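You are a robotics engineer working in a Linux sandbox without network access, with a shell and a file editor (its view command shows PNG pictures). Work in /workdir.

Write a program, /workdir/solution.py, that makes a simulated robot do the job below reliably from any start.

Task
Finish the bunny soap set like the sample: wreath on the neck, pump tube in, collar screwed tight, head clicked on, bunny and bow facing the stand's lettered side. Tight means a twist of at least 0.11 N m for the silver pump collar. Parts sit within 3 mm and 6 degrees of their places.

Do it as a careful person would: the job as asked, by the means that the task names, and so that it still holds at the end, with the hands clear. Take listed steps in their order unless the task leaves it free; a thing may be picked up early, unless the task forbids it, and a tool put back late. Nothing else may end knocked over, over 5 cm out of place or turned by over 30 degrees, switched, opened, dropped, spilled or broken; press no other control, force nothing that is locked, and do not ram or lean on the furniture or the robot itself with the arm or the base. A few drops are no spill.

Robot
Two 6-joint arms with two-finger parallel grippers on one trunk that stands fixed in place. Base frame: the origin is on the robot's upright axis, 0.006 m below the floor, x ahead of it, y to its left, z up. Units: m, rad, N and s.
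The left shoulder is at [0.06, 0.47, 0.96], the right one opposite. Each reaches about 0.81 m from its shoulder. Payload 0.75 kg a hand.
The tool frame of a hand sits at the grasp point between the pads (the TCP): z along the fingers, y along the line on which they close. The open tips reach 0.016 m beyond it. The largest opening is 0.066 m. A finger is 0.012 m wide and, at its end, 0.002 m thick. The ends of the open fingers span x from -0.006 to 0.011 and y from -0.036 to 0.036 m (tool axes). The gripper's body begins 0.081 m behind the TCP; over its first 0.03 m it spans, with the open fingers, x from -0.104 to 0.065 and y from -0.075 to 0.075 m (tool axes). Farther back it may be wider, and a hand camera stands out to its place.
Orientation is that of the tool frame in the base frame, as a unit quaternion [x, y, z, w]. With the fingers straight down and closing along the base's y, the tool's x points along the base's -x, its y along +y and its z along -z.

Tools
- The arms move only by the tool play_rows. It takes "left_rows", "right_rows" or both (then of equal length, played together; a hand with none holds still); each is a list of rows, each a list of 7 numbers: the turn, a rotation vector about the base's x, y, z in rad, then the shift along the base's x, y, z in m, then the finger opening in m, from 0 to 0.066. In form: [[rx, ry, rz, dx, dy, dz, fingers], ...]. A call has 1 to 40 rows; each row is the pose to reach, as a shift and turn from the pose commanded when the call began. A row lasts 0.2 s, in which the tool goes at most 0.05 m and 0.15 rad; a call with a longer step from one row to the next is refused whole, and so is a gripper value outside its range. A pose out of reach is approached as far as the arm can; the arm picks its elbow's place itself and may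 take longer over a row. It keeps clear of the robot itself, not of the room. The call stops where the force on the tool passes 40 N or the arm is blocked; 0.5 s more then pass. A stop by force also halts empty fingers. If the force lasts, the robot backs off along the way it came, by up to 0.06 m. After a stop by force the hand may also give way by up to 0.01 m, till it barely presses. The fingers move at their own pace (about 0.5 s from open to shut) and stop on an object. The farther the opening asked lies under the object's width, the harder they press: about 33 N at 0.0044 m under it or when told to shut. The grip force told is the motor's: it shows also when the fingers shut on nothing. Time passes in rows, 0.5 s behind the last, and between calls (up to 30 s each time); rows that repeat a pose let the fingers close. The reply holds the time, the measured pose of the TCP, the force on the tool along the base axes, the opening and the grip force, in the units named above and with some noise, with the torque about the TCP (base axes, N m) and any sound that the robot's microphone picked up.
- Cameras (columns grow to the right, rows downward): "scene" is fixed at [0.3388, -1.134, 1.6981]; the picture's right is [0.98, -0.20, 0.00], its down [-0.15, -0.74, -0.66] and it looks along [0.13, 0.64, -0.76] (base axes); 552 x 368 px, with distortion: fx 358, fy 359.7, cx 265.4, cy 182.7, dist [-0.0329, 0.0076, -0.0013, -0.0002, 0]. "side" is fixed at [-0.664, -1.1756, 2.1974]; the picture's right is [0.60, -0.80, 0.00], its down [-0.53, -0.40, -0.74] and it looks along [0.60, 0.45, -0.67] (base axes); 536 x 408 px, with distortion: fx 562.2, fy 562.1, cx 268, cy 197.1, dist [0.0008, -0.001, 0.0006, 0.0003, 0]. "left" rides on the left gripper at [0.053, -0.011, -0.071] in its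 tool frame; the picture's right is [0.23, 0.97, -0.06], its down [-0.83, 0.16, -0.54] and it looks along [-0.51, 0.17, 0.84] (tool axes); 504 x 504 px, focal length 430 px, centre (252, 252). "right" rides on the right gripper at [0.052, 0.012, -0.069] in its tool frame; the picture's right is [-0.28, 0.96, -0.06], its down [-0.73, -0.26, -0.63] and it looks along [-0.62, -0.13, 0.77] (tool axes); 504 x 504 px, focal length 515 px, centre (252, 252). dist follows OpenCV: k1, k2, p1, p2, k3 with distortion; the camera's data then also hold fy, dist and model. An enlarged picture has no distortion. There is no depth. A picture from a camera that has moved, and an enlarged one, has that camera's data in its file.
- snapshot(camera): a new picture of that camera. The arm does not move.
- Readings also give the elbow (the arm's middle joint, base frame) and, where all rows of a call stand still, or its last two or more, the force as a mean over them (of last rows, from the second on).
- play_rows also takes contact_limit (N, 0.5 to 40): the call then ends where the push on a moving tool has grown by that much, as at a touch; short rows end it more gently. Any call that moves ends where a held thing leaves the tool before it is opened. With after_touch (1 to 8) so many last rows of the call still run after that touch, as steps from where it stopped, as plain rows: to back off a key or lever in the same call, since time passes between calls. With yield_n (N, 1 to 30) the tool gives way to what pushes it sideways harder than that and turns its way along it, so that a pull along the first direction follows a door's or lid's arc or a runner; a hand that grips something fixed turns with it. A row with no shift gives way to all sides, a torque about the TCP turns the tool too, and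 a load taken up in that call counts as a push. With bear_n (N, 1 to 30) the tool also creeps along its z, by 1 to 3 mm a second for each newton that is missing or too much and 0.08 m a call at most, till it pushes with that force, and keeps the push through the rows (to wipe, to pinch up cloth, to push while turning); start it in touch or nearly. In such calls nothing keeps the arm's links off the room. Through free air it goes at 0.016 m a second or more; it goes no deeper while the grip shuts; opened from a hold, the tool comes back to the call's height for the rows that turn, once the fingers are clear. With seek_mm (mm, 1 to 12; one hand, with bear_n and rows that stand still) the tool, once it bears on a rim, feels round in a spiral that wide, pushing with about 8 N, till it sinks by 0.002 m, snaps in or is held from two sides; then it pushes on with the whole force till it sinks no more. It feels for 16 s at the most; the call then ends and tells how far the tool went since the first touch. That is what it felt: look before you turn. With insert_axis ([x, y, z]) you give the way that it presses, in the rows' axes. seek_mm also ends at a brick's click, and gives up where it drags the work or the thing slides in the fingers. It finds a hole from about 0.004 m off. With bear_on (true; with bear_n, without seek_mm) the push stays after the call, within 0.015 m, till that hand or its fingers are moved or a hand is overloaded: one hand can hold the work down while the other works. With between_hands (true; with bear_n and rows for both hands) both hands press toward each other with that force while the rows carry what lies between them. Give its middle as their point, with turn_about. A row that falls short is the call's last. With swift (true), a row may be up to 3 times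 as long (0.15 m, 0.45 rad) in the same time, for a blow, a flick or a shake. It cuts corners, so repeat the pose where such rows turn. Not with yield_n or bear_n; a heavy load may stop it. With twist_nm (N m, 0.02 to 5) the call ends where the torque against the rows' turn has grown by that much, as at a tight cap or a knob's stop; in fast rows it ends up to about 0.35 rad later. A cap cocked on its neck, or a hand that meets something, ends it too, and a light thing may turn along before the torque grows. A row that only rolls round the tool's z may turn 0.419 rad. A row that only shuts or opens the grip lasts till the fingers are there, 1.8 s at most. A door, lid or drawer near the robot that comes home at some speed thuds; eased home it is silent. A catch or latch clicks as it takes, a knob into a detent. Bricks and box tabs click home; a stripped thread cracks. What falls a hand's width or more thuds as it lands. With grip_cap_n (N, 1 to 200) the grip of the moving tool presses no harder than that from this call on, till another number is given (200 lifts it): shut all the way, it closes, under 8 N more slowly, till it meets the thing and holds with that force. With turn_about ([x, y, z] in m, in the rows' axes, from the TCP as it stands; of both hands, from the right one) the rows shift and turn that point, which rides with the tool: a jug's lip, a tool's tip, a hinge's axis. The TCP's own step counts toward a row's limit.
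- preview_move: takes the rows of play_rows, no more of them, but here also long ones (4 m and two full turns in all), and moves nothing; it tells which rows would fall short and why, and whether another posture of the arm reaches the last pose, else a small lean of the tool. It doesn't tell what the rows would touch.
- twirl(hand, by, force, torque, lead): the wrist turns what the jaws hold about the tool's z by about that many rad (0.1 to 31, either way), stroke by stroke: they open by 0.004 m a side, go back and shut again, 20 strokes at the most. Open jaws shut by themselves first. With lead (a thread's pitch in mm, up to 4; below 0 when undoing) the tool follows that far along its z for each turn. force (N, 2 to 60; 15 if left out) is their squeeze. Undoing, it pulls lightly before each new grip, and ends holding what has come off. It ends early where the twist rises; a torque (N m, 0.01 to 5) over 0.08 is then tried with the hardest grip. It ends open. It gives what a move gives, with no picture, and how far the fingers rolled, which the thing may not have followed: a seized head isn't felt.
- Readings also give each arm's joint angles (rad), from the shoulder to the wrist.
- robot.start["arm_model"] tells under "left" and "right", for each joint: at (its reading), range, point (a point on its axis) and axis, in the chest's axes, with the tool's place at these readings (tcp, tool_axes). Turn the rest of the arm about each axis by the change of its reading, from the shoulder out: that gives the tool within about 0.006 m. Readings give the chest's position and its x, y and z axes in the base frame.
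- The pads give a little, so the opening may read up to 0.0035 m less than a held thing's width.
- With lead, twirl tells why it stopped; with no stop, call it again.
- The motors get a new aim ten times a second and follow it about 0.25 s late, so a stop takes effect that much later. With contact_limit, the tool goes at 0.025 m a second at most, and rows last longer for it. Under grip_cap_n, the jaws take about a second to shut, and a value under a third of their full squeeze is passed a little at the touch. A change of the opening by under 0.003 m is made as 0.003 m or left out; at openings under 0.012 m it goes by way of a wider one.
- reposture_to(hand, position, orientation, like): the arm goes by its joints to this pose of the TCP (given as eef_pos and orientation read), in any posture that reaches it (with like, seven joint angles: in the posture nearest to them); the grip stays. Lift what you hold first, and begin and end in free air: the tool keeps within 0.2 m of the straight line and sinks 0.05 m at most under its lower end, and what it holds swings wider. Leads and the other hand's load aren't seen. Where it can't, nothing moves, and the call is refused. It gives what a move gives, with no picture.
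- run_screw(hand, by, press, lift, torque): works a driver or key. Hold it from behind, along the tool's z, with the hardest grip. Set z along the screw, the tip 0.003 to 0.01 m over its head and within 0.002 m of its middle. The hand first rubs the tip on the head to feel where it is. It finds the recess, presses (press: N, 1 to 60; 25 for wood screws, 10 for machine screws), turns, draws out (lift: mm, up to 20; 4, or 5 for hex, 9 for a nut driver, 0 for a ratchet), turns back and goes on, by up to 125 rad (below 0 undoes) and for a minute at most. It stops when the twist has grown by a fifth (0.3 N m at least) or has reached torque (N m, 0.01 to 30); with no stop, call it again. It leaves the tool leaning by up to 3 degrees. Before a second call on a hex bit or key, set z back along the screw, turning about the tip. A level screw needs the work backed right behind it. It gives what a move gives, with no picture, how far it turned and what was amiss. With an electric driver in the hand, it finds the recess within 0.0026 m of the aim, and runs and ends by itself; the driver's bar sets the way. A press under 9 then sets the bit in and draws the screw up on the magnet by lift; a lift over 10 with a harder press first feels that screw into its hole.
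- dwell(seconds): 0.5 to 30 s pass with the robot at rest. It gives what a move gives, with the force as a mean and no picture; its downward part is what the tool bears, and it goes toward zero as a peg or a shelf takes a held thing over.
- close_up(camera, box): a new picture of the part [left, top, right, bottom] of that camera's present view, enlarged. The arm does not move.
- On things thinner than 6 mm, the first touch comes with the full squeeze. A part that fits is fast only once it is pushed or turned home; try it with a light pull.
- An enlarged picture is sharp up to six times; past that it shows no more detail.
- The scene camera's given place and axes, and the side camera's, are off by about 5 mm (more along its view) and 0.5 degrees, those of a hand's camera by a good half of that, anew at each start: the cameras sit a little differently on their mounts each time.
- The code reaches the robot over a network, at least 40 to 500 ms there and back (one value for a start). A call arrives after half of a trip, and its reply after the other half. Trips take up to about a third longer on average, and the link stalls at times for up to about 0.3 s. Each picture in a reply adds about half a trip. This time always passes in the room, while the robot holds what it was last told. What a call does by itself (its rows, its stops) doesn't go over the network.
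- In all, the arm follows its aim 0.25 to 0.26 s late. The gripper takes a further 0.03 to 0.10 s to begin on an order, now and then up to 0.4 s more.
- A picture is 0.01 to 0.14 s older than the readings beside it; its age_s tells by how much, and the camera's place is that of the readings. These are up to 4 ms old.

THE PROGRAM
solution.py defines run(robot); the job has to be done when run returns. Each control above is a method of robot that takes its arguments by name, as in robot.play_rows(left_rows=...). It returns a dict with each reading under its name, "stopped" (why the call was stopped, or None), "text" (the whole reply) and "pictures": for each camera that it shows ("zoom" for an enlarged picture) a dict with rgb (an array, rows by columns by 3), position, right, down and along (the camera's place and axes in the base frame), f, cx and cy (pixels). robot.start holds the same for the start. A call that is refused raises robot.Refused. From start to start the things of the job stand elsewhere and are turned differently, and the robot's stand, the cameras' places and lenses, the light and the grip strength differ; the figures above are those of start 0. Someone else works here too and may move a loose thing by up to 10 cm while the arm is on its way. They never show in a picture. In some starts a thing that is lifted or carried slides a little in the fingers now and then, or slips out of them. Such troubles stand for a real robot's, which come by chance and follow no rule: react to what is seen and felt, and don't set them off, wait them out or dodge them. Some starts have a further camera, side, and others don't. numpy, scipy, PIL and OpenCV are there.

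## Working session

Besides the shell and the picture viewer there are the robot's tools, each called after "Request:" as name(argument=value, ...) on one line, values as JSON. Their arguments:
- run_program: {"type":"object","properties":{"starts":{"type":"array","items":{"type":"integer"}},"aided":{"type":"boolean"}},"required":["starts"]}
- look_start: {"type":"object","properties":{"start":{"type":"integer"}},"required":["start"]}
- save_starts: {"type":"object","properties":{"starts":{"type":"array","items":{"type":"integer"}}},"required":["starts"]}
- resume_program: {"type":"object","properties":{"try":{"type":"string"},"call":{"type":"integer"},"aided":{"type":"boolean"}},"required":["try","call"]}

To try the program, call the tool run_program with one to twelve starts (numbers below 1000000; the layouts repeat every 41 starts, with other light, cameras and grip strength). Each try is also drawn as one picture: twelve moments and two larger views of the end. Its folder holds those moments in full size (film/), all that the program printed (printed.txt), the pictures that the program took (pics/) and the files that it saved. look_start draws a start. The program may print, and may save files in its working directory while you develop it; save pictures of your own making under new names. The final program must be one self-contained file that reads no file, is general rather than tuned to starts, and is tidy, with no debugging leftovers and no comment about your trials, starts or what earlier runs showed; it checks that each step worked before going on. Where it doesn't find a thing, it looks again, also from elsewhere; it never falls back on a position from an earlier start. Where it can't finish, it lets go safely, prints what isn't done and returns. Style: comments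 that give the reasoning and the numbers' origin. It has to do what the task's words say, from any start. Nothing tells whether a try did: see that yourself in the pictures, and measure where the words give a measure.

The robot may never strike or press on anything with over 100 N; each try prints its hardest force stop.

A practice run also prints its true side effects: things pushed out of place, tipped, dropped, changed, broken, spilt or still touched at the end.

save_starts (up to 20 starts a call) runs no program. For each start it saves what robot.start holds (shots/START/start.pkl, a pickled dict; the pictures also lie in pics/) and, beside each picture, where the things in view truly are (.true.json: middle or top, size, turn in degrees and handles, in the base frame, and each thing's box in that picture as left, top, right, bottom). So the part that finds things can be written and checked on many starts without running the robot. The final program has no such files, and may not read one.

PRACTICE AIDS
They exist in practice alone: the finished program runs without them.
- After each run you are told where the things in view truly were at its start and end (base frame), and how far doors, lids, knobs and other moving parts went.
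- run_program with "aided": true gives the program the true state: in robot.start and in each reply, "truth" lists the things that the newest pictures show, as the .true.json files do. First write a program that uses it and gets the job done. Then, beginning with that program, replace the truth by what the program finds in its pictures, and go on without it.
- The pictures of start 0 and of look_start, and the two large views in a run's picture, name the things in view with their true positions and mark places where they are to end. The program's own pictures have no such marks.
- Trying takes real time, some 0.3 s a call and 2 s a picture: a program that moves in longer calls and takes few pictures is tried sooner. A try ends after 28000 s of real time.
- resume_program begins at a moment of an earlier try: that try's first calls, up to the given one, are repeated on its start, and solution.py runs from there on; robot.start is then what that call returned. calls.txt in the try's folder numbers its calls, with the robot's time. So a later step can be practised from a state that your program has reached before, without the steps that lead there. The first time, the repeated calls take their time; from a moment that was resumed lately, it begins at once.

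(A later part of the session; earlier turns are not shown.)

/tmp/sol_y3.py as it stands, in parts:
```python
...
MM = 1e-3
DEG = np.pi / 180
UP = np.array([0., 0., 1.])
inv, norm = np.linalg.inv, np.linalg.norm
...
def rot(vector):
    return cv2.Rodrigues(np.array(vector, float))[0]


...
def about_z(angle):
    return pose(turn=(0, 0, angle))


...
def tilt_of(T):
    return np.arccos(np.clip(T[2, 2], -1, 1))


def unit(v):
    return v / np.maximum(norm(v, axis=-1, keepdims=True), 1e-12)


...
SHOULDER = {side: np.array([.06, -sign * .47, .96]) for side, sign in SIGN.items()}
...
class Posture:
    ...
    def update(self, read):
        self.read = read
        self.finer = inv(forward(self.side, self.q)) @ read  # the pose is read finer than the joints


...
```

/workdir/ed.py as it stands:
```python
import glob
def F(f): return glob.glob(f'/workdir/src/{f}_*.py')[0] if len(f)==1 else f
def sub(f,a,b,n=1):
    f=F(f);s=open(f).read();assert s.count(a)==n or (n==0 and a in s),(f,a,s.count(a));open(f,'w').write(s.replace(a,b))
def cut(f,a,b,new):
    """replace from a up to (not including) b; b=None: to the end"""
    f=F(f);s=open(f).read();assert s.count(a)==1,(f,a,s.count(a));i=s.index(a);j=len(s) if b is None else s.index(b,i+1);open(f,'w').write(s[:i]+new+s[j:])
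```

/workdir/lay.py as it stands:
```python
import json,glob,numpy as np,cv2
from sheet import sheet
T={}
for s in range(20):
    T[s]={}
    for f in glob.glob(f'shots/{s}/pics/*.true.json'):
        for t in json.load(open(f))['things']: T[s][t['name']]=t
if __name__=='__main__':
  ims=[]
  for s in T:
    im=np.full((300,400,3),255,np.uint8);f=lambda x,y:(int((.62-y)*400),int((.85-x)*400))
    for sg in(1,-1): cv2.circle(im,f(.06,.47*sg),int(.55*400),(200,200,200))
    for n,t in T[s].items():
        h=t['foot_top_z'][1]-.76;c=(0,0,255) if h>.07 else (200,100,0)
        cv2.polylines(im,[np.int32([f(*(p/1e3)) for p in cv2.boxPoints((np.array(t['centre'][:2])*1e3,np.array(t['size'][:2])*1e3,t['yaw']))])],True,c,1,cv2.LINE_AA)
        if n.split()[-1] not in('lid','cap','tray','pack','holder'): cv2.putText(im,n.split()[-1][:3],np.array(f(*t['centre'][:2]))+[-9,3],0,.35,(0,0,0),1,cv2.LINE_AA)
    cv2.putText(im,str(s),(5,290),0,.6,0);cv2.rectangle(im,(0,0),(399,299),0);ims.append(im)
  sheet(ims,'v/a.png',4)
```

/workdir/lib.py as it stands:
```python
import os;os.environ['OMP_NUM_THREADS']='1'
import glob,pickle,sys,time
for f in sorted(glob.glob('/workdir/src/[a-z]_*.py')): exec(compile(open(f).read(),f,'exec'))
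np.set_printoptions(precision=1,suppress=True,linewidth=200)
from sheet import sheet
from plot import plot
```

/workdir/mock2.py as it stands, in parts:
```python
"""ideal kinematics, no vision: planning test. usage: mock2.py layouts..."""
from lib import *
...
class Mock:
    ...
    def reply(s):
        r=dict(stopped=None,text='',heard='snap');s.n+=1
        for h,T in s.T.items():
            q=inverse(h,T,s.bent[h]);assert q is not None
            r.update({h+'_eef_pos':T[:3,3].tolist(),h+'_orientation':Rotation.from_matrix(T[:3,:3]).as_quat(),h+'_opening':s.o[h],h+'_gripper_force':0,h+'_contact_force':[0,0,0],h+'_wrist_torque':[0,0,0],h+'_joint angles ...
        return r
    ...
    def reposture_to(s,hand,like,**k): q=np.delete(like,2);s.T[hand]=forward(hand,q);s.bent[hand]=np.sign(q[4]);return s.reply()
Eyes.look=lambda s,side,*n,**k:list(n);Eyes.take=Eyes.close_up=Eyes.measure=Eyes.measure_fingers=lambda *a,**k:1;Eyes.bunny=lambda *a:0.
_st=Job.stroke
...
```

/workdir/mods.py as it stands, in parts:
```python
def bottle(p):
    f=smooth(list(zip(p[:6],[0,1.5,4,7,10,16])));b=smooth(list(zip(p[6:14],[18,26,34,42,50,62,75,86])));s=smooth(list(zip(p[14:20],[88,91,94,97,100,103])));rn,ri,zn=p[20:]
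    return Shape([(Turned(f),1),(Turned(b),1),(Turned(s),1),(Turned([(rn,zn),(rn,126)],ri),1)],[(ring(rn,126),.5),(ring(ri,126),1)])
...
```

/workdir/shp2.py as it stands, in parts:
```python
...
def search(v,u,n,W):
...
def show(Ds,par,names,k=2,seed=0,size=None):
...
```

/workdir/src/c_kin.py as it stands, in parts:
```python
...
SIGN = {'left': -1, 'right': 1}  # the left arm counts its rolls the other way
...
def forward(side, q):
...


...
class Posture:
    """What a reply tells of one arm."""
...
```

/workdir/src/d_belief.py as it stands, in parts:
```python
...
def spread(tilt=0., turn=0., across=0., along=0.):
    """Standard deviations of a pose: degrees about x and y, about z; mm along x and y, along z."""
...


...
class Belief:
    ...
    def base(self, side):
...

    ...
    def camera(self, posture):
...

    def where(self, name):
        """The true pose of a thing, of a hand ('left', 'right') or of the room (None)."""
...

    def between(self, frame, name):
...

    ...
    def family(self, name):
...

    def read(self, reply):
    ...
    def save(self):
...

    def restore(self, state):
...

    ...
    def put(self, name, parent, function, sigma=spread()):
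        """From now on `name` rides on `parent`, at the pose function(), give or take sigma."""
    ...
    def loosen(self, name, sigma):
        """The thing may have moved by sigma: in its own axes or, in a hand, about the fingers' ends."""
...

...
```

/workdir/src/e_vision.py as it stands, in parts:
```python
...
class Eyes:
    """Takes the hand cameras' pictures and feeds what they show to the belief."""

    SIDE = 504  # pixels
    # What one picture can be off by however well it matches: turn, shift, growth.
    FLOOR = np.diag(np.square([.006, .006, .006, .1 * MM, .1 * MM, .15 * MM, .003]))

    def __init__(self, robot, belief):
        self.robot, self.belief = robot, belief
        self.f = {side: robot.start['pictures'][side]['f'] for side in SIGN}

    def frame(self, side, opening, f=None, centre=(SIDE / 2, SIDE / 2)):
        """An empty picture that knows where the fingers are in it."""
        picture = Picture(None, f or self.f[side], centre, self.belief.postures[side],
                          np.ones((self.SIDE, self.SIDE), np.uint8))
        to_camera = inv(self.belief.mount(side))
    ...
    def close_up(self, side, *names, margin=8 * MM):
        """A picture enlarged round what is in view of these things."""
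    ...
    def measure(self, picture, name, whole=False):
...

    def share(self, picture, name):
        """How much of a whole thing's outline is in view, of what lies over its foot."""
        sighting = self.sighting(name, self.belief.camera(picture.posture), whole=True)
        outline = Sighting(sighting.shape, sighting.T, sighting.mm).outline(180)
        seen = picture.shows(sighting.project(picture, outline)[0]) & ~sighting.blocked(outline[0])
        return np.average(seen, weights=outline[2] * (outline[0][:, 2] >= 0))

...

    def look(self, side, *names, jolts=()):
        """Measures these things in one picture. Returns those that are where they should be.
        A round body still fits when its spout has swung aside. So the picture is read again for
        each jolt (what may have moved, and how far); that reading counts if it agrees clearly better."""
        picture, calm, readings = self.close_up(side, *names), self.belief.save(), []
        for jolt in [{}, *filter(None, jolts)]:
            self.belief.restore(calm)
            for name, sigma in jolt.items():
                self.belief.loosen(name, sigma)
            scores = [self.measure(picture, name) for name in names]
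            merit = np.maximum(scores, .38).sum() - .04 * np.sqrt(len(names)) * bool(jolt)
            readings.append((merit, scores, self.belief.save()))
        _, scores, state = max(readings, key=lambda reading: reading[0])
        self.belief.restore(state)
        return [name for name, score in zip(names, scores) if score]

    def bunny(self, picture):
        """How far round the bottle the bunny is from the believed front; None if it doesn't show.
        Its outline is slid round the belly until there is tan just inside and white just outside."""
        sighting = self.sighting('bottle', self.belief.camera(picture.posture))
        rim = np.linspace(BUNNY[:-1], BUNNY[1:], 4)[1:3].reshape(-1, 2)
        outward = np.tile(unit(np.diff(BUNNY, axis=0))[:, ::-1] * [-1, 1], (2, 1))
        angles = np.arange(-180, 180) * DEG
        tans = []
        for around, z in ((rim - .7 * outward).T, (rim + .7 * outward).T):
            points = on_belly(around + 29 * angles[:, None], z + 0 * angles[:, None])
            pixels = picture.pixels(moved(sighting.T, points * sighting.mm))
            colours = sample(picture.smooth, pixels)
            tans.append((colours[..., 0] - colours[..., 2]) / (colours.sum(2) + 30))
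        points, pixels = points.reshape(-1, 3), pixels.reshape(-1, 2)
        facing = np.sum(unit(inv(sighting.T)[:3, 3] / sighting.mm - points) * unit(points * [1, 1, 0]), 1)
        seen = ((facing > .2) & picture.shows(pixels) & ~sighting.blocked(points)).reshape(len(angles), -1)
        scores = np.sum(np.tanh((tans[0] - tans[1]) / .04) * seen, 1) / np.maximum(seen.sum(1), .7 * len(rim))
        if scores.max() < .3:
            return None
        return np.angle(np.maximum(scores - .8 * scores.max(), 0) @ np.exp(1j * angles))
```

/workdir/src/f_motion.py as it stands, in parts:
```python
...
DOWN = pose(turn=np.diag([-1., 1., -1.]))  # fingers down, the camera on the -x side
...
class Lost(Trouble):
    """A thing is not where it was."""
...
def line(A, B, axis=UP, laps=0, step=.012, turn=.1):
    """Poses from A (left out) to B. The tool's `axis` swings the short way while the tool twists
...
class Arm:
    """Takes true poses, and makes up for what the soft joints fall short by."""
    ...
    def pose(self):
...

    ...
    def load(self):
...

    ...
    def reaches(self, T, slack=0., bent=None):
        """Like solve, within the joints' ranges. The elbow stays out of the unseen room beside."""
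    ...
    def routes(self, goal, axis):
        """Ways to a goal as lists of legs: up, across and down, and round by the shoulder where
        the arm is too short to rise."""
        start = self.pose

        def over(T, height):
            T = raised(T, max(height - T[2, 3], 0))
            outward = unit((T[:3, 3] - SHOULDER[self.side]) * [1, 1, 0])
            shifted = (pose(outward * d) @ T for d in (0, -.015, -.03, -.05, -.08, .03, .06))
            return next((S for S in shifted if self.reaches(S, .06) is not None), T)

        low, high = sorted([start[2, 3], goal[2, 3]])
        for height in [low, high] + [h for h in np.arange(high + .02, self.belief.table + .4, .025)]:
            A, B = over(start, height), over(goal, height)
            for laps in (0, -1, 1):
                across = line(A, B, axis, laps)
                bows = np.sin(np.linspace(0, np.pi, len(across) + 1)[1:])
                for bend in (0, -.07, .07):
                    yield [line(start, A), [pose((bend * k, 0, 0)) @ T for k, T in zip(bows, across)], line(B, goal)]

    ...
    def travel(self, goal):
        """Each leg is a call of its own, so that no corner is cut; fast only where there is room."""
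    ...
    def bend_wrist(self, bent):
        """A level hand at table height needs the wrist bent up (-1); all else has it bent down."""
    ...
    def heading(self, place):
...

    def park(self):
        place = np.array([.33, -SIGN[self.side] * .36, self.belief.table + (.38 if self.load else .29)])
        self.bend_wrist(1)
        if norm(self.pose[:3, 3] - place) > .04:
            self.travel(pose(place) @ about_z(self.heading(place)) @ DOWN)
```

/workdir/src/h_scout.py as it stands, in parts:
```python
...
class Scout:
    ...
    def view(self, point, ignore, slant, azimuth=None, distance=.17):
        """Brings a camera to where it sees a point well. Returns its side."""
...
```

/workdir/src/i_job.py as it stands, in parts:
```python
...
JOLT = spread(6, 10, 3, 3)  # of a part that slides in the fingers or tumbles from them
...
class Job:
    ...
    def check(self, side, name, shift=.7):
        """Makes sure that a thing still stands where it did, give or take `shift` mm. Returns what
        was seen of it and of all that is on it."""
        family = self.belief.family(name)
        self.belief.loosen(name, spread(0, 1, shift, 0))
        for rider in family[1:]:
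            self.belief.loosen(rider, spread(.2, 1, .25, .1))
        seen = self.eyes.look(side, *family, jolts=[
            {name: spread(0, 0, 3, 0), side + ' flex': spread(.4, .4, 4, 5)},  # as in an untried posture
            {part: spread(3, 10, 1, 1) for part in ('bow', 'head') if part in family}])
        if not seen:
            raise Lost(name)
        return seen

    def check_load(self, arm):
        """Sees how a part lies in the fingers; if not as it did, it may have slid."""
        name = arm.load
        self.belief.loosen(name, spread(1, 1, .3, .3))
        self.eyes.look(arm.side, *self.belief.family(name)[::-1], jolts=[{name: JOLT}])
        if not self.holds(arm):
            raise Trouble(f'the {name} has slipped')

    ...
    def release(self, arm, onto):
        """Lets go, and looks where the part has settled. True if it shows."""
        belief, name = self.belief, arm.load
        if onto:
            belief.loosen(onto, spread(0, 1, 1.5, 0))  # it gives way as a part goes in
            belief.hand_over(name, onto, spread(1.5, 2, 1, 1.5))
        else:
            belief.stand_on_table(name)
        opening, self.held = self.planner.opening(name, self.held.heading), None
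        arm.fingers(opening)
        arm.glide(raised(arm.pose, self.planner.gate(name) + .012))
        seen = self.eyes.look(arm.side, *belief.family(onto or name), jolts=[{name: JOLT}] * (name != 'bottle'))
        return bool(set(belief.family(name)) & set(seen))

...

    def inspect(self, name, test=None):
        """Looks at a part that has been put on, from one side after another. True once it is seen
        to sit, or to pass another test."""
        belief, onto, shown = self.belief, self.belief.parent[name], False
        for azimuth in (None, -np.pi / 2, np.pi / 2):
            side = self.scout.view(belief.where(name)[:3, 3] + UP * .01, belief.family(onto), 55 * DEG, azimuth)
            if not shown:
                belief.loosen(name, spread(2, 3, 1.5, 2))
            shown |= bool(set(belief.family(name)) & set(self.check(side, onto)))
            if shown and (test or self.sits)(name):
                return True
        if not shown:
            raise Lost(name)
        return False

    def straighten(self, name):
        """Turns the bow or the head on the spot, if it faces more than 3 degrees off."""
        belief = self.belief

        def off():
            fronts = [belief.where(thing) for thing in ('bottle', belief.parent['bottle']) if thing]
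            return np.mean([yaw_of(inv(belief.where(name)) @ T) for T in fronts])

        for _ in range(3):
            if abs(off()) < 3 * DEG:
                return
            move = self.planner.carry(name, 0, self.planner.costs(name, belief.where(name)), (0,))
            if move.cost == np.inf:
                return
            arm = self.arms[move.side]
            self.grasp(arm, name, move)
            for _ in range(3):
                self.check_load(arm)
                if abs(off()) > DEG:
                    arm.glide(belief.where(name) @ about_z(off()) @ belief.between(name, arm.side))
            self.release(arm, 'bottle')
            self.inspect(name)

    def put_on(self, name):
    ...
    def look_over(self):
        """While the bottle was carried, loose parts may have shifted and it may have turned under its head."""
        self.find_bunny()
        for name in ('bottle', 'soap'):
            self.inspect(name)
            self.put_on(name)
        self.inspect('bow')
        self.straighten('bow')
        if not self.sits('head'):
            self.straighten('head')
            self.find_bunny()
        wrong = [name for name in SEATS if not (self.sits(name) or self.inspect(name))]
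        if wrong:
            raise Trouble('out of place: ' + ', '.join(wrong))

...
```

View /workdir/v/a.jpg

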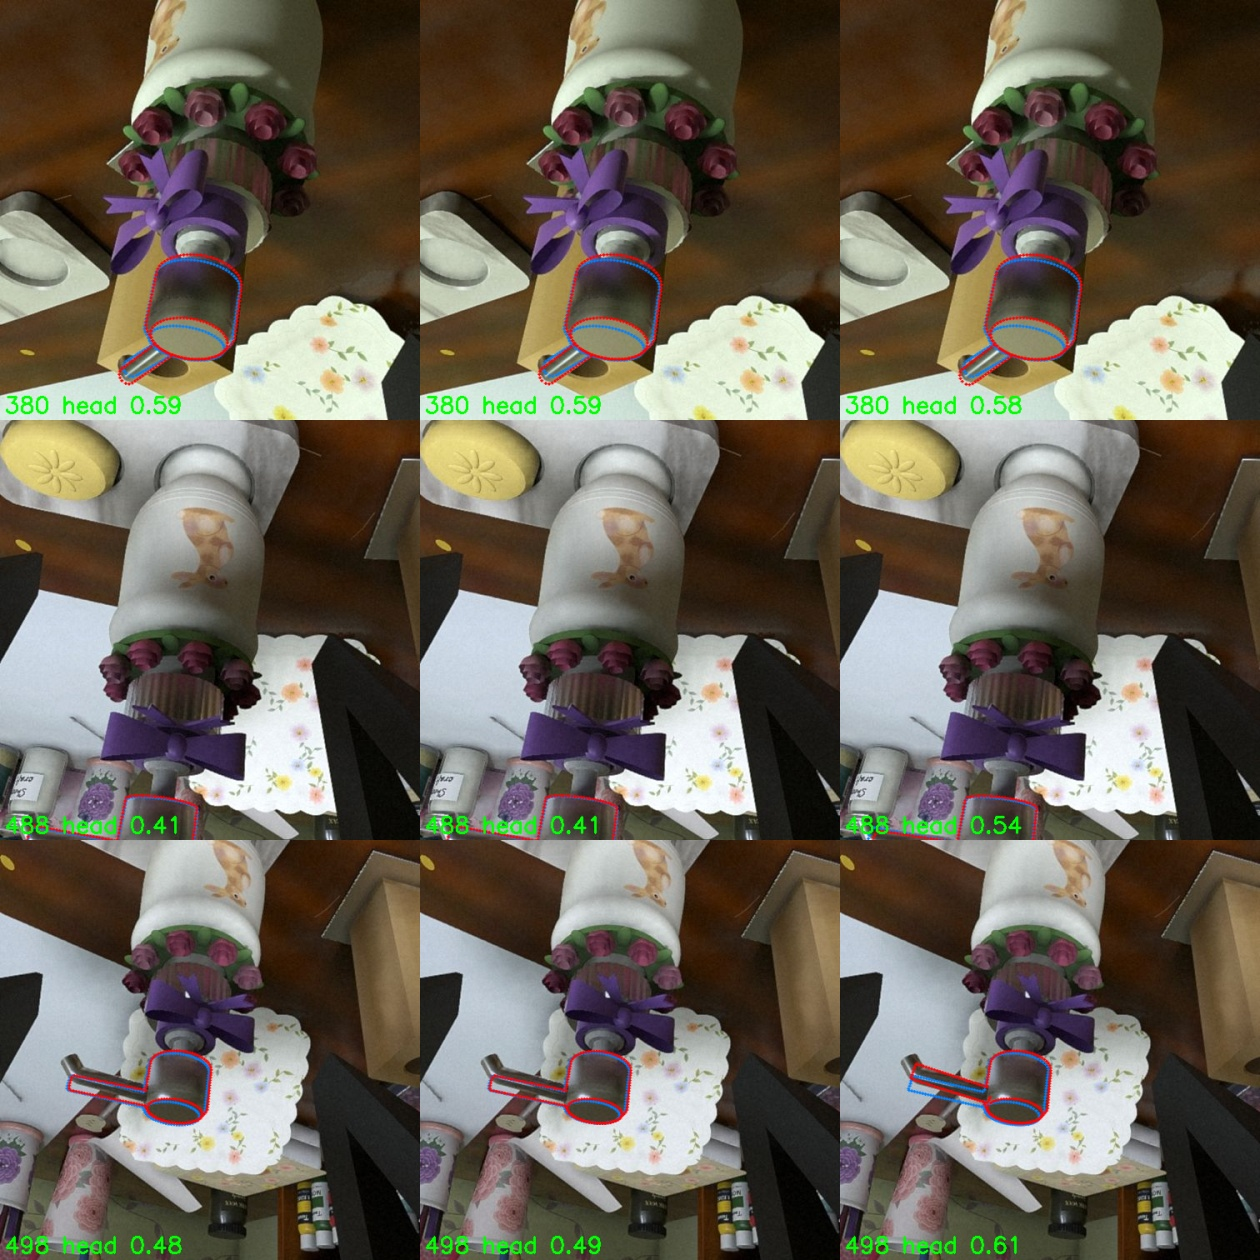

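```bash
cd /workdir; grep -n "LOWEST\|HIGHEST" src/c_kin.py; cat > t21.py <<'E'
# bottle-to-stand step from checkpoints with random bottle yaws, in the mock: tilt of the load on the way
import sys;args=sys.argv[1:];sys.argv=sys.argv[:1]
exec(open('mock2.py').read())
def say(*a):
    if a[1:2]==('choose',): out.append(a[4].split()[0][1:])
op=Arm.plan
def p(s,goal):
    legs=op(s,goal)
    if s.load:
        G=s.belief.between(s.side,s.load);out.append('T%d/%d'%(max(tilt_of(s.belief.base(s.side)@forward(s.side,q+s.belief[s.side+' joints'])@G)/DEG for l in legs for q,_ in l),sum(map(len,legs))))
    return legs
Arm.plan=p
cps=sorted(glob.glob('runs/03[023]_*/cp_bottle_on*'))[int(args[0])::2]
for cp in cps:
  for k in range(4):
    out=[];d=pickle.load(open(cp,'rb'));m=Mock(0);m.start=d['start'];m.T={h:Posture(m.start,h).read for h in SIGN}
    job=restore(m,cp,Job);B=job.belief;job.rests={};B.put('bottle',None,lambda:B.where('bottle')@about_z(k*np.pi/2))
    try: job.put_on('bottle')
    except Trouble as e: out.append('FAIL '+str(e))
    if any(o[0]=='F' or o[0]=='T' and int(o[1:].split('/')[0])>3 for o in out) or len(args)>1: print(cp.split('/')[1],k,*out,flush=True)
print(len(cps)*4)
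E
(python3 t21.py 0 & python3 t21.py 1; wait) 2>&1 | sort | cut -c1-200
```

```text
13:LOWEST = np.array([-1.2, -.9, .56, -1.9, .3, -2.95])
14:HIGHEST = np.array([1.75, 1.19, 2.6, 1.9, 2.14, 2.95])
                                                           ~~~~~^^^^^^^^^^^^^^^^^^^^
         ~~~~~~~~~~^^^^^^^^^^
         ~~~~~~~~~~^^^^^^^^^^
    DEV['pt'] = point; n = DEV['n']; e = lat(s, goal); r = _trim(s, goal, point, *a); say(f'trim {e:.1f} {DEV["n"] - n} {lat(s, goal):.1f} q3 {s.q[2]:.2f}'); return r
    arm.trim(raised(at(), arm.pose[2, 3] - at()[2, 3]), point, within)
    other.park()
    r = _f(s, *a, **k)
    r = _f(s, *a, **k)
    r = _f(s, *a, **k)
    reply = getattr(self.robot, control)(**arguments)
    reply = getattr(self.robot, control)(**arguments)
    reply = self.call('play_rows', **{self.side + '_rows': rows}, **options)
    reply = self.call('play_rows', **{self.side + '_rows': rows}, **options)
    seen = self.bring(name, self.seat(name))
    seen = self.place(arm, name, stop, move.turn)
    self.go(arm, T)
    self.hover(arm, at, height * belief.mm, look, belief.between(arm.side, name)[:3, 3], within * MM)
    self.inspect(name)
    self.send([q + .7 * np.linalg.lstsq(J * weights[:, None], error * weights, rcond=None)[0]])
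    self.send(targets[1:] + [leg[-1][0]] * 2)
    self.travel(pose(place) @ about_z(self.heading(place)) @ DOWN)
    side = self.scout.view(belief.where(name)[:3, 3] + UP * .01, belief.family(onto), 55 * DEG, azimuth)
    try: job.put_on('bottle')
    try: job.put_on('bottle')
    ~~~~~~~^^^^^^^^
    ~~~~~~~~^^^^^^^^^^^^^^^^^^^^^^^^^^^^^^^^^^^^^^^^^^^^^^^^^^^^^^^^^^
    ~~~~~~~~~^^^^^^^^^^^^^^^^^^^^^^^^^^^^^^^^
    ~~~~~~~~~^^^^^^^^^^^^^^^^^^^^^^^^^^^^^^^^^^^^^^^^^^^^^^^^^^^^^^^^^^^^^^^^^^^^^^^^^^^^^^^^^^
    ~~~~~~~~~~^^
    ~~~~~~~~~~^^^^^^^^^^^^^^^^^^^^^^^^^^^^^^^^^^^^^^^^^^^^^^^^^^^^^^^^^^^^^^^^^^^^^^^^^^^^^^^^^^^^^^^
    ~~~~~~~~~~~^^^^^^^^^^^^^^^^^^^^^^^^^^^^^^^^^^^^^^^^^^^^^^^^^^^
    ~~~~~~~~~~~~^^^^^^
  File "/workdir/src/f_motion.py", line 172, in call
  File "/workdir/src/f_motion.py", line 172, in call
  File "/workdir/src/f_motion.py", line 186, in send
  File "/workdir/src/f_motion.py", line 186, in send
  File "/workdir/src/f_motion.py", line 219, in trim
  File "/workdir/src/f_motion.py", line 321, in travel
  File "/workdir/src/f_motion.py", line 340, in park
  File "/workdir/src/h_scout.py", line 46, in go
  File "/workdir/src/h_scout.py", line 54, in view
  File "/workdir/src/i_job.py", line 132, in place
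  File "/workdir/src/i_job.py", line 163, in bring
  File "/workdir/src/i_job.py", line 189, in inspect
  File "/workdir/src/i_job.py", line 229, in put_on
  File "/workdir/src/i_job.py", line 231, in put_on
  File "/workdir/src/i_job.py", line 70, in hover
  File "/workdir/t21.py", line 18, in <module>
  File "/workdir/t21.py", line 18, in <module>
  File "<string>", line 15, in reply
  File "<string>", line 15, in reply
  File "<string>", line 24, in play_rows
  File "<string>", line 24, in play_rows
  File "dev.py", line 66, in w
  File "dev.py", line 66, in w
  File "dev.py", line 66, in w
  File "dev.py", line 75, in _t
030_start42 0 left/h15/p24/t0/c0.6 FAIL no free way for the right arm
030_start42 1 left/h180/p-12/t0/c0.7 FAIL no free way for the right arm
030_start42 2 left/h195/p-12/t0/c0.7 FAIL no free way for the right arm
030_start42 3 left/h180/p-24/t0/c0.6 FAIL no free way for the right arm
030_start51 0 left/h15/p24/t0/c0.6 FAIL out of the left arm's reach
030_start57 0 left/h165/p0/t0/c0.0 T0/31 FAIL no camera gets a view
AssertionError
AssertionError
Traceback (most recent call last):
Traceback (most recent call last):
```

```bash
cd /workdir && python3 - <<'E'
from ed import *
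sub('t21.py',"job=restore(m,cp,Job);B=job.belief;","job=restore(m,cp,Job);B=job.belief;m.T={h:forward(h,a.aim) for h,a in job.arms.items()};B.read(m.reply());")
E
time (python3 t21.py 0 & python3 t21.py 1; wait) 2>&1 | sort | cut -c1-200 | tail -40
```

```text
030_start60 2 left/h15/p-36/t0/c2.0 T55/50
030_start60 3 left/h165/p0/t60/c0.0 T0/43 right/h165/p-24/t0/c1.4 T47/63
032_start90 1 left/h195/p-24/t0/c0.6 T37/50
032_start91 2 left/h345/p-24/t165/c0.6 T45/56 right/h345/p-36/t0/c1.4 T63/55
032_start91 3 right/h15/p-36/t0/c2.4 T68/64
033_start41 0 left/h195/p-36/t0/c2.0 T51/45
033_start41 1 left/h165/p0/t15/c0.0 T0/21 left/h195/p-36/t0/c1.8 T56/48
033_start41 3 left/h195/p-36/t0/c2.2 T69/59
033_start91 2 left/h345/p-24/t165/c0.6 T45/56 right/h345/p-36/t0/c1.4 T63/55
033_start91 3 right/h15/p-36/t0/c2.4 T68/64
033_start93 1 left/h15/p-24/t90/c0.6 T37/47 right/h165/p-12/t0/c0.2 T0/54
40
44
real	1m35.473s
user	2m42.386s
sys	0m0.214s
```

```bash
cd /workdir && python3 - <<'E'
from ed import *
sub('f','''        """Ways to a goal as lists of legs: up, across and down, and round by the shoulder where
        the arm is too short to rise."""
        start = self.pose
''','''        """Ways to a goal as lists of legs: up, across and down; and round by the shoulder, where
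        the arm is too short to rise, or to take a leaning hand round its load."""
        start = self.pose
        inward = unit((2 * SHOULDER[self.side] - start[:3, 3] - goal[:3, 3]) * [1, 1, 0])
        bends = np.array([(0, 0, 0), (-.07, 0, 0), (.07, 0, 0)] + [inward * .1, inward * .2] * bool(self.load))
''')
sub('f','''                for bend in (0, -.07, .07):
                    yield [line(start, A), [pose((bend * k, 0, 0)) @ T''','''                for bend in bends:
                    yield [line(start, A), [pose(bend * k) @ T''')
E
time (python3 t21.py 0 & python3 t21.py 1; wait) 2>&1 | sort | cut -c1-200 | tail -40
```

```text
40
44
real	1m42.602s
user	2m50.940s
sys	0m0.180s
```

```bash
cd /workdir && cat > /tmp/e.py <<'E'
import sys;sys.path.insert(0,'/workdir')
from ed import *
cut('f',"    def park(self):",None,'''    def park(self):
        """Out of the other arm's way, with a load upright if that can be."""
        place = np.array([.33, -SIGN[self.side] * .36, self.belief.table + (.38 if self.load else .29)])
        self.bend_wrist(1)
        if norm(self.pose[:3, 3] - place) > .04:
            turns = sorted(np.arange(-3, 3.1, .5), key=abs) if self.load else []
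            upright = (pose(place, rot(UP * turn) @ self.pose[:3, :3]) for turn in turns)
            self.travel(next((T for T in upright if self.reaches(T) is not None),
                             pose(place) @ about_z(self.heading(place)) @ DOWN))
''')
cut('e',"    def look(self","    def bunny",'''    def weigh(self, picture, names, *jolts):
        """Measures things, and returns the agreement of those that show. A round body still fits
        when its spout has swung aside. So the picture is read again for each jolt (what may have
        moved, and how far), and such a reading counts if clearly more of the outlines agree."""
        calm, readings = self.belief.save(), []
        for jolt in [{}, *filter(None, jolts)]:
            self.belief.restore(calm)
            for name, sigma in jolt.items():
                self.belief.loosen(name, sigma)
            seen = {name: score for name in names if (score := self.measure(picture, name))}
            merit = sum((score - .35) * self.share(picture, name, whole=False) for name, score in seen.items())
            readings.append((merit - .03 * np.sqrt(len(names)) * bool(jolt), seen, self.belief.save()))
        _, seen, state = max(readings, key=lambda reading: reading[0])
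        self.belief.restore(state)
        return seen

    def look(self, side, *names, jolt=None):
        """Weighs these things in a new picture; last those that can swing round on the bottle."""
        picture = self.close_up(side, *names)
        swinging = [name for name in names if name in self.SWINGS and self.belief.parent[name] == 'bottle']
        seen = self.weigh(picture, [name for name in names if name not in swinging], jolt)
        for name in swinging:
            open_jolt = jolt if jolt and (name in jolt or not seen) else None
            seen.update(self.weigh(picture, [name], {name: self.SWINGS[name]}, open_jolt))
        return seen

''')
sub('e',"""    FLOOR = np.diag(np.square([.006, .006, .006, .1 * MM, .1 * MM, .15 * MM, .003]))
""","""    FLOOR = np.diag(np.square([.006, .006, .006, .1 * MM, .1 * MM, .15 * MM, .003]))
    SWINGS = {'bow': spread(2, 70, .7, .7), 'head': spread(3, 12, 1, 1)}  # the bow lies loose, the head sticks
""")
sub('e','''    def share(self, picture, name):
        """How much of a whole thing's outline is in view, of what lies over its foot."""
        sighting = self.sighting(name, self.belief.camera(picture.posture), whole=True)''','''    def share(self, picture, name, whole=True):
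        """How much of a thing's outline is in view, of what lies over its foot."""
        sighting = self.sighting(name, self.belief.camera(picture.posture), whole)''')
cut('i',"        seen = self.eyes.look(side, *family, jolts=[","        if not seen:",'''        # In a posture unlike those before, the camera may be farther off than the belief allows for.
        seen = self.eyes.look(side, *family, jolt={name: spread(0, 0, 3, 0), side + ' flex': spread(.4, .4, 4, 5)})
''')
sub('i',"jolts=[{name: JOLT}] * (name != 'bottle'))","\n                              jolt=None if name == 'bottle' else {name: JOLT})")
sub('i',"jolts=[{name: JOLT}]","jolt={name: JOLT}",2)
sub('i',"*belief.family(onto or name), \n","*belief.family(onto or name),\n")
cut('i',"    def inspect(self","    def straighten",'''    def inspect(self, name, test=None, slant=55 * DEG):
        """Looks at a part that has been put on, from one side after another, till it is clearly seen
        to sit, or to pass another test. Returns whether it does."""
        belief, onto, test, best = self.belief, self.belief.parent[name], test or self.sits, 0
        for azimuth in (None, -np.pi / 2, np.pi / 2):
            side = self.scout.view(belief.where(name)[:3, 3] + UP * .01, belief.family(onto), slant, azimuth)
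            if not best:
                belief.loosen(name, spread(2, 3, 1.5, 2))
            seen = self.check(side, onto)
            best = max(best, *(seen.get(part, 0) for part in belief.family(name)))
            if best > .48 and test(name):
                break
        if not best:
            raise Lost(name)
        return test(name)

''')
sub('i','''        """Turns the bow or the head on the spot, if it faces more than 3 degrees off."""''','''        """Turns the bow or the head on the spot, if it faces more than 2.5 degrees off. That is
        judged from above: from the side, a turn looks much like a tilt."""''')
sub('i',"""            if abs(off()) < 3 * DEG:
                return
""","""            self.inspect(name, lambda _: True, 15 * DEG)
            if abs(off()) < 2.5 * DEG:
                return
""")
sub('i',"""            self.release(arm, 'bottle')
            self.inspect(name)
""","""            self.release(arm, 'bottle')
""")
cut('i',"        self.inspect('bow')\n        self.straighten('bow')","        wrong = [","        self.straighten('bow')\n")
sub('mock2.py',"Eyes.look=lambda s,side,*n,**k:list(n)","Eyes.look=lambda s,side,*n,**k:dict.fromkeys(n,.8)")
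E
python3 /tmp/e.py; sed -n '/def straighten/,/def put_on/p' src/i_job.py; python3 - <<'E'
import pickle,glob,re
for r in sorted(glob.glob('runs/03[023]_*')):
    m=re.search(r'(\d+) DONE head clicked',open(r+'/dev.txt').read())
    if not m: continue
    d=pickle.load(open(r+'/log.pkl','rb'))['log'][int(m[1]):];T=[];b=0
    for l in d:
        t={t['name']:t for t in l[2].get('truth') or []}
        if 'small bunny bottle' in t: b=t['small bunny bottle']['tilt']
        if 'silver pump head' in t and b<1:
            v=t['silver pump head']['tilt']
            if not T or T[-1]!=v: T.append(v)
    print(r[5:].replace('start',''),*T,end=' | ')
E
```

```text
    def straighten(self, name):
        """Turns the bow or the head on the spot, if it faces more than 2.5 degrees off. That is
        judged from above: from the side, a turn looks much like a tilt."""
        belief = self.belief

        def off():
            fronts = [belief.where(thing) for thing in ('bottle', belief.parent['bottle']) if thing]
            return np.mean([yaw_of(inv(belief.where(name)) @ T) for T in fronts])

        for _ in range(3):
            self.inspect(name, lambda _: True, 15 * DEG)
            if abs(off()) < 2.5 * DEG:
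                return
            move = self.planner.carry(name, 0, self.planner.costs(name, belief.where(name)), (0,))
            if move.cost == np.inf:
                return
            arm = self.arms[move.side]
            self.grasp(arm, name, move)
            for _ in range(3):
                self.check_load(arm)
                if abs(off()) > DEG:
                    arm.glide(belief.where(name) @ about_z(off()) @ belief.between(name, arm.side))
            self.release(arm, 'bottle')

    def put_on(self, name):
030_42 0 1 0 1 0 | 030_45 1 0 1 0 1 | 030_51 1 | 030_56 1 | 030_57 1 0 1 0 1 0 1 0 | 030_60 0 2 | 032_84 1 0 1 | 032_85 0 1 | 032_87 0 1 0 1 0 1 0 1 0 1 0 1 0 | 032_88 0 1 0 | 032_89 0 1 0 1 | 032_90 1 2 1 2 1 | 032_91 0 1 0 | 033_41 0 1 4 3 4 | 033_86 0 1 0 4 2 4 3 2 | 033_88 0 1 0 1 | 033_91 1 | 033_92 1 | 033_93 1 0 1 0 1 | 033_94 1 0 | 033_99 1 | 
```

```bash
cd /workdir && python3 tr.py runs/033_start86 0 700 stand; awk '$1>=540' runs/033_start86/dev.txt | grep -v "^[0-9]* step\|fit \|error" | cut -c1-110 | awk '$1<640' | head -90
```

```text
0 stand 507 114 757 -21 0; 478 stand 507 112 757 -23 0; 
540 . l [470.5 130.  949.6] F 0 2 3 T -0.02 o 22.7 31  
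541 . l [473.1 127.7 949.4] F 5 -3 9 T -0.01 o 22.7 32  
542 . l [473.2 127.8 949.4] F 2 -2 3 T -0.03 o 22.7 32  
542 < sink ([472.5 123.8 949.6]) = 0.00138
542 > release (left stand)
543 . l [473.3 127.8 949.4] F 2 -3 1 T 0.02 o 30.7 0  
544 . l [473.3 128.  980.3] F 1 0 -4 T -0.02 o 30.7 0  
545 DONE bottle on the stand ('stand', 0.507, 0.112, 0.757, -23.0, 0) ('bottle', 0.474, 0.125, 0.767, -30.0, 0
545 CHECKPOINT all_parts_in_t
546 . r [ 330.3 -360.  1047.4] F -4 -2 -4 T 0.0 o 65.9 0  
547 . r [ 329.8 -360.  1047.7] F -4 -2 -4 T -0.02 o 65.9 0  
548 . l [ 472.6  127.5 1002.1] F 1 0 -4 T 0.03 o 30.7 0  
549 . l [444.8  82.3 998.8] F -5 6 -1 T -0.05 o 30.7 0  
550 . l [428.6 100.  901.1] F 4 -6 2 T -0.01 o 30.7 0  
551 . l [427.2 101.3 901.1] F -3 6 -1 T -0.05 o 65.6 0  
551 < view ([477.4 125.3 858.9] (bottle wreath tube collar bow head) 1.047 1.119) = left
553 < bunny (<<run_path>.Picture object at 0x7f8416a80e50>) = -0.06006
553 > inspect (bottle)
554 . l [374.5  86.8 882.7] F -3 5 1 T 0.08 o 65.6 0  
555 . l [375.2  87.9 873.8] F -3 6 0 T -0.05 o 65.6 0  
555 < view ([477.8 125.2 778.7] (stand bottle soap wreath tube collar bow head) 0.9599 None) = left
557 . l [487.7 241.5 880.3] F -6 3 0 T 0.05 o 65.6 0  
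558 . l [487.  238.8 884.8] F -6 2 0 T 0.12 o 65.6 0  
558 < view ([475.7 125.  778.6] (stand bottle soap wreath tube collar bow head) 0.9599 -1.571) = left
560 . l [461.1  69.2 914.2] F -4 4 0 T -0.03 o 65.6 0  
561 . l [458.4  69.9 909.2] F 12 -12 0 T 0.0 o 65.6 0  
561 < view ([475.3 124.8 778.5] (stand bottle soap wreath tube collar bow head) 0.9599 1.571) = left
562 < choose (bottle stand None) = (left/h345/p12/t0/c0.2 stand)
562 > grasp (left bottle left/h345/p12/t0/c0.2)
563 . l [458.4  70.  909.3] F 11 -11 0 T 0.0 o 30.7 0  
564 . l [468.7 133.9 994.3] F -7 5 -2 T 0.06 o 30.7 0  
565 . l [474.4 129.9 990. ] F -7 6 -3 T 0.0 o 30.7 0  
567 . l [474.4 130.9 973.7] F 8 -7 0 T -0.02 o 30.7 0  
568 . l [473.5 131.7 969.5] F 8 -7 0 T -0.03 o 30.7 0  
569 trim 0.7 0 0.7 q3 1.15
570 . l [473.5 131.3 961.7] F 7 -5 0 T -0.01 o 30.7 0  
571 . l [474.4 131.9 957.1] F 2 -3 2 T 0.01 o 30.7 0  
572 . l [474.5 131.7 953.8] F 0 0 3 T -0.03 o 30.7 0  
573 . l [473.4 130.7 950.4] F 0 0 2 T 0.0 o 30.7 0  
573 < sink ([475.8 126.3 951.2]) = -0.0009969
574 . l [472.9 131.2 948.7] F -5 4 1 T -0.02 o 23.4 6 {'grip_cap_n': 6} 
575 . l [472.9 131.2 948.7] F 1 0 2 T -0.04 o 22.7 31 {'grip_cap_n': 200} 
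576 . l [473.8 130.2 982.4] F 1 0 -5 T 0.02 o 22.7 31  
577 > place (left bottle stand 0)
578 . l [473.4 130.7 985. ] F 1 -1 -5 T 0.01 o 22.7 32  
579 . l [474.1 130.2 992. ] F -7 6 -4 T -0.01 o 22.7 32  
580 . l [474.9 128.2 987.7] F -8 6 -4 T 0.01 o 22.7 31  
581 . r [336.7  30.  884. ] F -3 -6 1 T -0.08 o 65.9 0  
582 . r [334.1  33.6 886.2] F -2 -4 0 T -0.05 o 65.9 0  
582 < view ([477.7 125.5 788.5] (stand soap bottle wreath tube collar bow head) 0.9599) = right
587 . l [475.5 129.5 967.9] F 0 0 2 T 0.0 o 22.7 31  
588 . l [474.3 130.7 958. ] F 4 -1 1 T -0.03 o 22.7 32  
593 . l [474.9 130.  957.8] F -1 0 -1 T -0.04 o 22.7 32  
594 . l [474.1 128.6 957.9] F 0 0 0 T 0.01 o 22.7 32  
595 . l [474.4 128.9 957.6] F -1 0 -2 T 0.02 o 22.7 31  
596 . l [472.6 129.  957.3] F -2 4 -3 T 0.02 o 22.7 32  
597 . l [473.  128.2 957.5] F 0 0 0 T -0.04 o 22.7 32  
598 . l [473.6 127.9 957.8] F 3 -2 -1 T -0.03 o 22.7 31  
598 trim 4.4 6 1.3 q3 1.12
599 . l [471.5 127.3 948.6] F 8 -6 -1 T -0.02 o 22.7 32  
600 . l [471.7 128.3 948.1] F 8 -7 1 T -0.01 o 22.7 32  
601 . l [473.  128.6 947.9] F 4 -3 3 T -0.01 o 22.7 31  
602 . l [474.  130.8 947.7] F 4 -3 6 T 0.0 o 22.7 31  
603 . l [473.6 131.3 947.9] F -5 5 1 T 0.0 o 22.7 31  
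604 . l [473.1 129.3 947.9] F -5 6 3 T 0.01 o 22.7 31  
605 . l [474.6 128.9 947.8] F 3 -1 9 T -0.01 o 22.7 32  
606 . l [474.9 129.7 947.7] F 5 -4 6 T -0.01 o 22.7 31  
606 < sink ([474.6 123.6 946.9]) = 0.001989
607 . l [473.4 131.1 947.5] F -2 2 3 T -0.01 o 22.7 32  
608 . l [472.2 129.7 947.7] F -6 6 1 T -0.03 o 22.7 32  
609 . l [472.8 127.2 948. ] F -2 2 2 T 0.02 o 22.7 32  
610 . l [473.5 127.2 947.9] F -1 2 4 T 0.02 o 22.7 32  
611 . l [473.6 127.7 947.8] F 5 -4 11 T -0.03 o 22.7 32  
612 . l [473.  128.3 948.1] F -6 6 -3 T 0.02 o 22.7 32  
612 < sink ([474.6 123.6 946.9]) = 0.001958
612 > release (left stand)
613 . l [472.4 128.  947.8] F -3 2 0 T -0.01 o 30.7 0  
614 . l [472.8 125.5 976.6] F 2 -1 -4 T -0.02 o 30.7 0  
615 > inspect (soap)
616 . r [ 332.8 -360.1 1047. ] F -4 -1 -3 T 0.0 o 65.9 0  
617 . r [ 329.8 -360.7 1048.6] F -4 -2 -5 T 0.0 o 65.9 0  
618 . l [472.7 124.8 998.4] F 0 -1 -3 T -0.02 o 30.7 0  
619 . l [ 492.7  203.5 1006.1] F -7 3 -2 T 0.06 o 30.7 0  
620 . l [493.5 205.  881.2] F 0 -1 2 T -0.07 o 30.7 0  
621 . l [493.2 205.8 879.8] F -1 1 2 T 0.0 o 65.6 0  
621 < view ([541.8  99.5 777.9] (stand bottle soap wreath tube collar bow head) 0.9599 None) = left
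622 > inspect (bow)
623 . l [454.5 180.2 979.8] F -6 4 -1 T 0.06 o 65.6 0  
624 . l [452.6 181.4 975.4] F 7 -5 0 T -0.03 o 65.6 0  
624 < view ([477.7 126.7 916.8] (bottle wreath tube collar bow head) 0.9599 None) = left
```

```bash
cd /workdir && python3 tr.py runs/033_start86 260 546 bottle head bow; awk '$1>=255 && $1<=546' runs/033_start86/dev.txt | grep "> \|DONE\|bunny\|error\|sink" | grep -v "> release"| cut -c1-110;  awk '$1>=470 && $1<=484' runs/033_start86/dev.txt | grep -v fit | cut -c1-100; awk '$1>=624' runs/033_start86/dev.txt | grep  "> \|DONE\|bunny\|error" | cut -c1-100|head -20
```

```text
269 bottle 366 226 757 -58 1; 329 bow 357 25 801 -57 0; 331 bow 313 89 1094 -57 0; 332 bow 360 224 1095 -59 0; 333 bow 361 225 946 -59 1; 336 bow 361 224 935 -59 0; 337 bow 360 224 933 -59 0; 340 bow 364 224 928 -58 1; 341 bow 364 225 923 -58 1; 343 bow 362 224 912 -58 0; 346 bow 361 223 910 -58 0; 348 bow 363 225 910 -58 0; 352 bow 363 224 905 -58 0; 353 bow 363 224 899 -58 0; 355 bow 363 225 896 -58 0; 362 head 337 58 757 -82 0; 363 head 335 13 757 -81 0; 387 head 335 13 792 -81 0; 389 head 371 211 968 -60 0; 390 head 373 212 963 -60 1; 393 head 374 213 942 -59 1; 394 head 373 214 934 -59 0; 398 head 375 214 934 -59 0; 400 head 373 214 932 -59 1; 402 head 372 212 932 -59 0; 403 head 375 212 928 -59 0; 406 head 377 213 947 -58 0; 407 head 374 213 938 -59 0; 410 head 373 213 930 -59 1; 411 head 375 212 926 -59 0; 412 head 373 212 924 -59 0; 432 head 374 213 922 -59 0; 436 head 373 213 918 -59 0; 491 head 375 213 918 -59 1; 493 bottle 366 227 792 -59 0; 493 bow 363 225 930 -57 0; 493 head 375 214 952 -59 1; 495 bottle 472 126 804 -24 1; 495 bow 471 121 942 -22 1; 495 head 487 119 964 -24 1; 496 bottle 475 124 803 -23 0; 496 bow 474 120 942 -21 0; 496 head 489 118 964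 -23 0; 503 bottle 476 125 787 -23 0; 503 bow 475 121 925 -22 0; 503 head 490 119 947 -23 0; 504 bottle 476 125 778 -22 0; 504 bow 474 122 917 -21 0; 504 head 489 119 939 -23 0; 509 bottle 478 127 777 -20 1; 509 bow 475 122 916 -19 1; 509 head 490 120 938 -20 1; 511 bottle 479 127 774 -19 2; 511 bow 475 121 913 -17 2; 511 head 490 119 936 -19 2; 512 bottle 478 126 770 -19 4; 512 bow 473 118 909 -17 4; 512 head 488 116 932 -19 3; 513 bow 472 116 908 -18 5; 513 head 486 113 932 -20 3; 514 bottle 477 124 769 -19 5; 515 bottle 477 122 784 -19 4; 515 bow 472 114 923 -18 4; 515 head 486 111 947 -19 2; 516 bottle 479 132 779 -19 5; 516 bow 475 122 918 -18 5; 516 head 489 119 941 -19 2; 521 bottle 476 126 779 -26 3; 521 bow 472 119 918 -24 3; 521 head 486 115 941 -26 1; 522 bottle 474 124 778 -28 2; 522 bow 471 118 917 -27 2; 522 head 485 113 939 -28 1; 524 head 486 114 939 -30 1; 525 bottle 478 123 778 -30 2; 525 bow 474 117 917 -28 2; 525 head 488 113 939 -30 1; 527 bottle 475 125 769 -29 2; 527 bow 470 121 908 -27 2; 527 head 485 117 930 -29 2; 528 bottle 474 125 766 -29 2; 528 bow 470 120 905 -28 2; 528 head 485 116 927 -29 2; 530 bottle 472 124 766 -29 2; 530 head 483 116 927 -30 2; 532 head 485 115 927 -29 2; 536 bottle 474 124 767 -29 1; 537 bow 472 119 905 -28 1; 539 bow 470 122 905 -28 1; 539 head 484 118 927 -29 2; 540 bow 469 120 905 -28 1; 540 head 484 116 927 -29 2; 541 bow 471 118 905 -28 1; 541 head 486 114 927 -30 3; 543 bow 472 122 905 -29 0; 543 head 487 117 926 -30 4; 
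264 < sink ([369.5 226.9 907.9]) = -0.0009452
265 > stroke (left)
283 < sink ([368.5 227.7 905.3]) = -0.000711
284 > stroke (left)
301 < error (collar) = (0.4229 0.5487)
301 DONE collar screwed tight ('bottle', 0.366, 0.226, 0.757, -58.0, 0) ('collar', 0.366, 0.226, 0.879, 87.0, 
312 < bunny (<<run_path>.Picture object at 0x7f8416fd0e50>) = -1.035
316 < bunny (<<run_path>.Picture object at 0x7f8416fd2150>) = -0.002094
316 > grasp (left bow left/h270/p0/t0/c10.5)
326 < sink ([359.8  24.5 777.9]) = -0.0001268
330 > place (left bow bottle 0)
342 < sink ([366.  225.5 941.6]) = -0.0001176
354 < sink ([366.1 225.6 918.4]) = 4.414e-05
355 < sink ([366.1 225.6 915.2]) = 0.0002156
358 < error (bow) = (0.4665 0.4931)
358 < error (bow) = (0.4665 0.4931)
358 DONE bow on ('bottle', 0.366, 0.226, 0.757, -59.0, 0) ('bow', 0.363, 0.224, 0.896, -58.0, 0)
358 > grasp (left head left/h345/p-12/t0/c0.8)
363 > recover (the head is not to be seen where it should be)
374 > grasp (left head left/h0/p0/t0/c0.6)
384 < sink ([334.5  26.1 781.1]) = -0.001058
388 > place (left head bottle 0)
405 < sink ([369.5 224.7 945.3]) = 0.004099
413 < sink ([369.3 224.7 945.3]) = 0.0007208
415 < sink ([369.3 224.7 945.3]) = 0.0006739
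418 < error (head) = (0.7201 1.301)
418 < error (head) = (0.7201 1.301)
418 DONE head on ('bottle', 0.366, 0.226, 0.757, -59.0, 0) ('head', 0.374, 0.213, 0.924, -59.0, 1)
427 < sink ([370.6 224.6 961.2]) = 0.0006744
438 > inspect (head )
443 < error (head) = (0.3796 1.085)
443 DONE head clicked ('bottle', 0.366, 0.226, 0.757, -59.0, 0) ('head', 0.374, 0.213, 0.918, -59.0, 0)
443 > grasp (left soap left/h180/p-24/t0/c5.3)
453 < sink ([343.5 -57.9 785.4]) = -0.001667
456 > place (left soap stand 0)
477 < sink ([534.2 104.5 792.8]) = 0.0004805
477 < sink ([534.2 104.5 792.8]) = -0.001044
480 < error (soap) = (1.061 0.4382)
480 < error (soap) = (1.061 0.4382)
480 DONE soap on the stand ('stand', 0.507, 0.112, 0.757, -23.0, 0) ('bottle', 0.366, 0.226, 0.757, -59.0, 0) 
480 > grasp (left bottle left/h345/p12/t0/c0.2)
490 < sink ([368.2 226.9 942.4]) = -0.0005327
494 > place (left bottle stand 0)
514 < sink ([476.1 124.5 948.2]) = 0.007462
537 < sink ([472.5 123.8 949.6]) = 0.001557
542 < sink ([472.5 123.8 949.6]) = 0.00138
545 < error (bottle) = (2.075 3.64)
545 < error (bottle) = (2.075 3.64)
545 DONE bottle on the stand ('stand', 0.507, 0.112, 0.757, -23.0, 0) ('bottle', 0.474, 0.125, 0.767, -30.0, 0
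470 . l [535.5 116.1 799.7] F -2 3 1 T -0.01 o 36.5 8  
471 . l [536.5 114.7 800. ] F 1 -1 1 T -0.02 o 36.5 7  
471 trim 1.8 6 1.1 q3 1.26
472 . l [536.2 116.1 793.6] F -5 5 1 T -0.03 o 36.5 8  
472 step 1.3 0.6
473 . l [537.3 115.3 792.1] F -2 2 3 T 0.06 o 36.5 9  
473 step 1.7 3.6
474 . l [536.3 114.1 790.6] F -5 4 5 T 0.05 o 36.5 8  
474 step 1.4 2.0
475 . l [536.2 114.  790.5] F -5 3 6 T -0.01 o 36.5 8  
475 step 1.3 1.9
476 . l [536.4 114.1 789. ] F 0 1 7 T -0.02 o 36.5 7  
476 step 1.5 0.5
477 . l [535.8 114.8 787.5] F -1 1 3 T 0.02 o 36.5 7  
477 < sink ([534.2 104.5 792.8]) = 0.0004805
477 < sink ([534.2 104.5 792.8]) = -0.001044
477 > release (left stand)
478 . l [536.9 116.3 787.8] F 0 0 1 T 0.01 o 44.5 0  
479 . l [536.7 116.4 810.6] F 1 -1 -4 T -0.03 o 44.5 0  
480 < error (soap) = (1.061 0.4382)
480 < error (soap) = (1.061 0.4382)
480 DONE soap on the stand ('stand', 0.507, 0.112, 0.757, -23.0, 0) ('bottle', 0.366, 0.226, 0.757, 
480 CHECKPOINT bottle_on_the_
480 < choose (bottle stand None) = (left/h345/p12/t0/c0.2 stand)
480 > grasp (left bottle left/h345/p12/t0/c0.2)
481 . l [537.4 116.1 812.1] F 4 -3 -4 T 0.06 o 29.4 0  
482 . l [366.9 232.  985.5] F 6 -3 0 T 0.0 o 29.4 0  
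483 . l [363.8 226.5 982.2] F 0 -1 2 T 0.01 o 29.4 0  
625 < error (bow) = (0.5399 2.537)
625 > grasp (left bow left/h270/p0/t0/c12.3)
626 > recover (the left arm can't get there)
634 < bunny (<<run_path>.Picture object at 0x7f84168e4fd0>) = 0.01396
634 > inspect (bottle)
637 < error (bottle) = (0.1584 2.492)
637 < error (bottle) = (0.1584 2.492)
637 < error (bottle) = (0.1584 2.492)
637 > inspect (soap)
640 < error (soap) = (1.338 0.4989)
640 < error (soap) = (1.338 0.4989)
640 < error (soap) = (1.338 0.4989)
640 > inspect (bow)
643 < error (bow) = (0.4223 2.158)
643 > grasp (left bow left/h0/p12/t0/c12.4)
660 > release (left bottle)
663 > inspect (bow)
667 < error (bow) = (0.5908 0.3932)
667 < error (head) = (0.5595 1.805)
667 < error (wreath) = (1.013 0.117)
```

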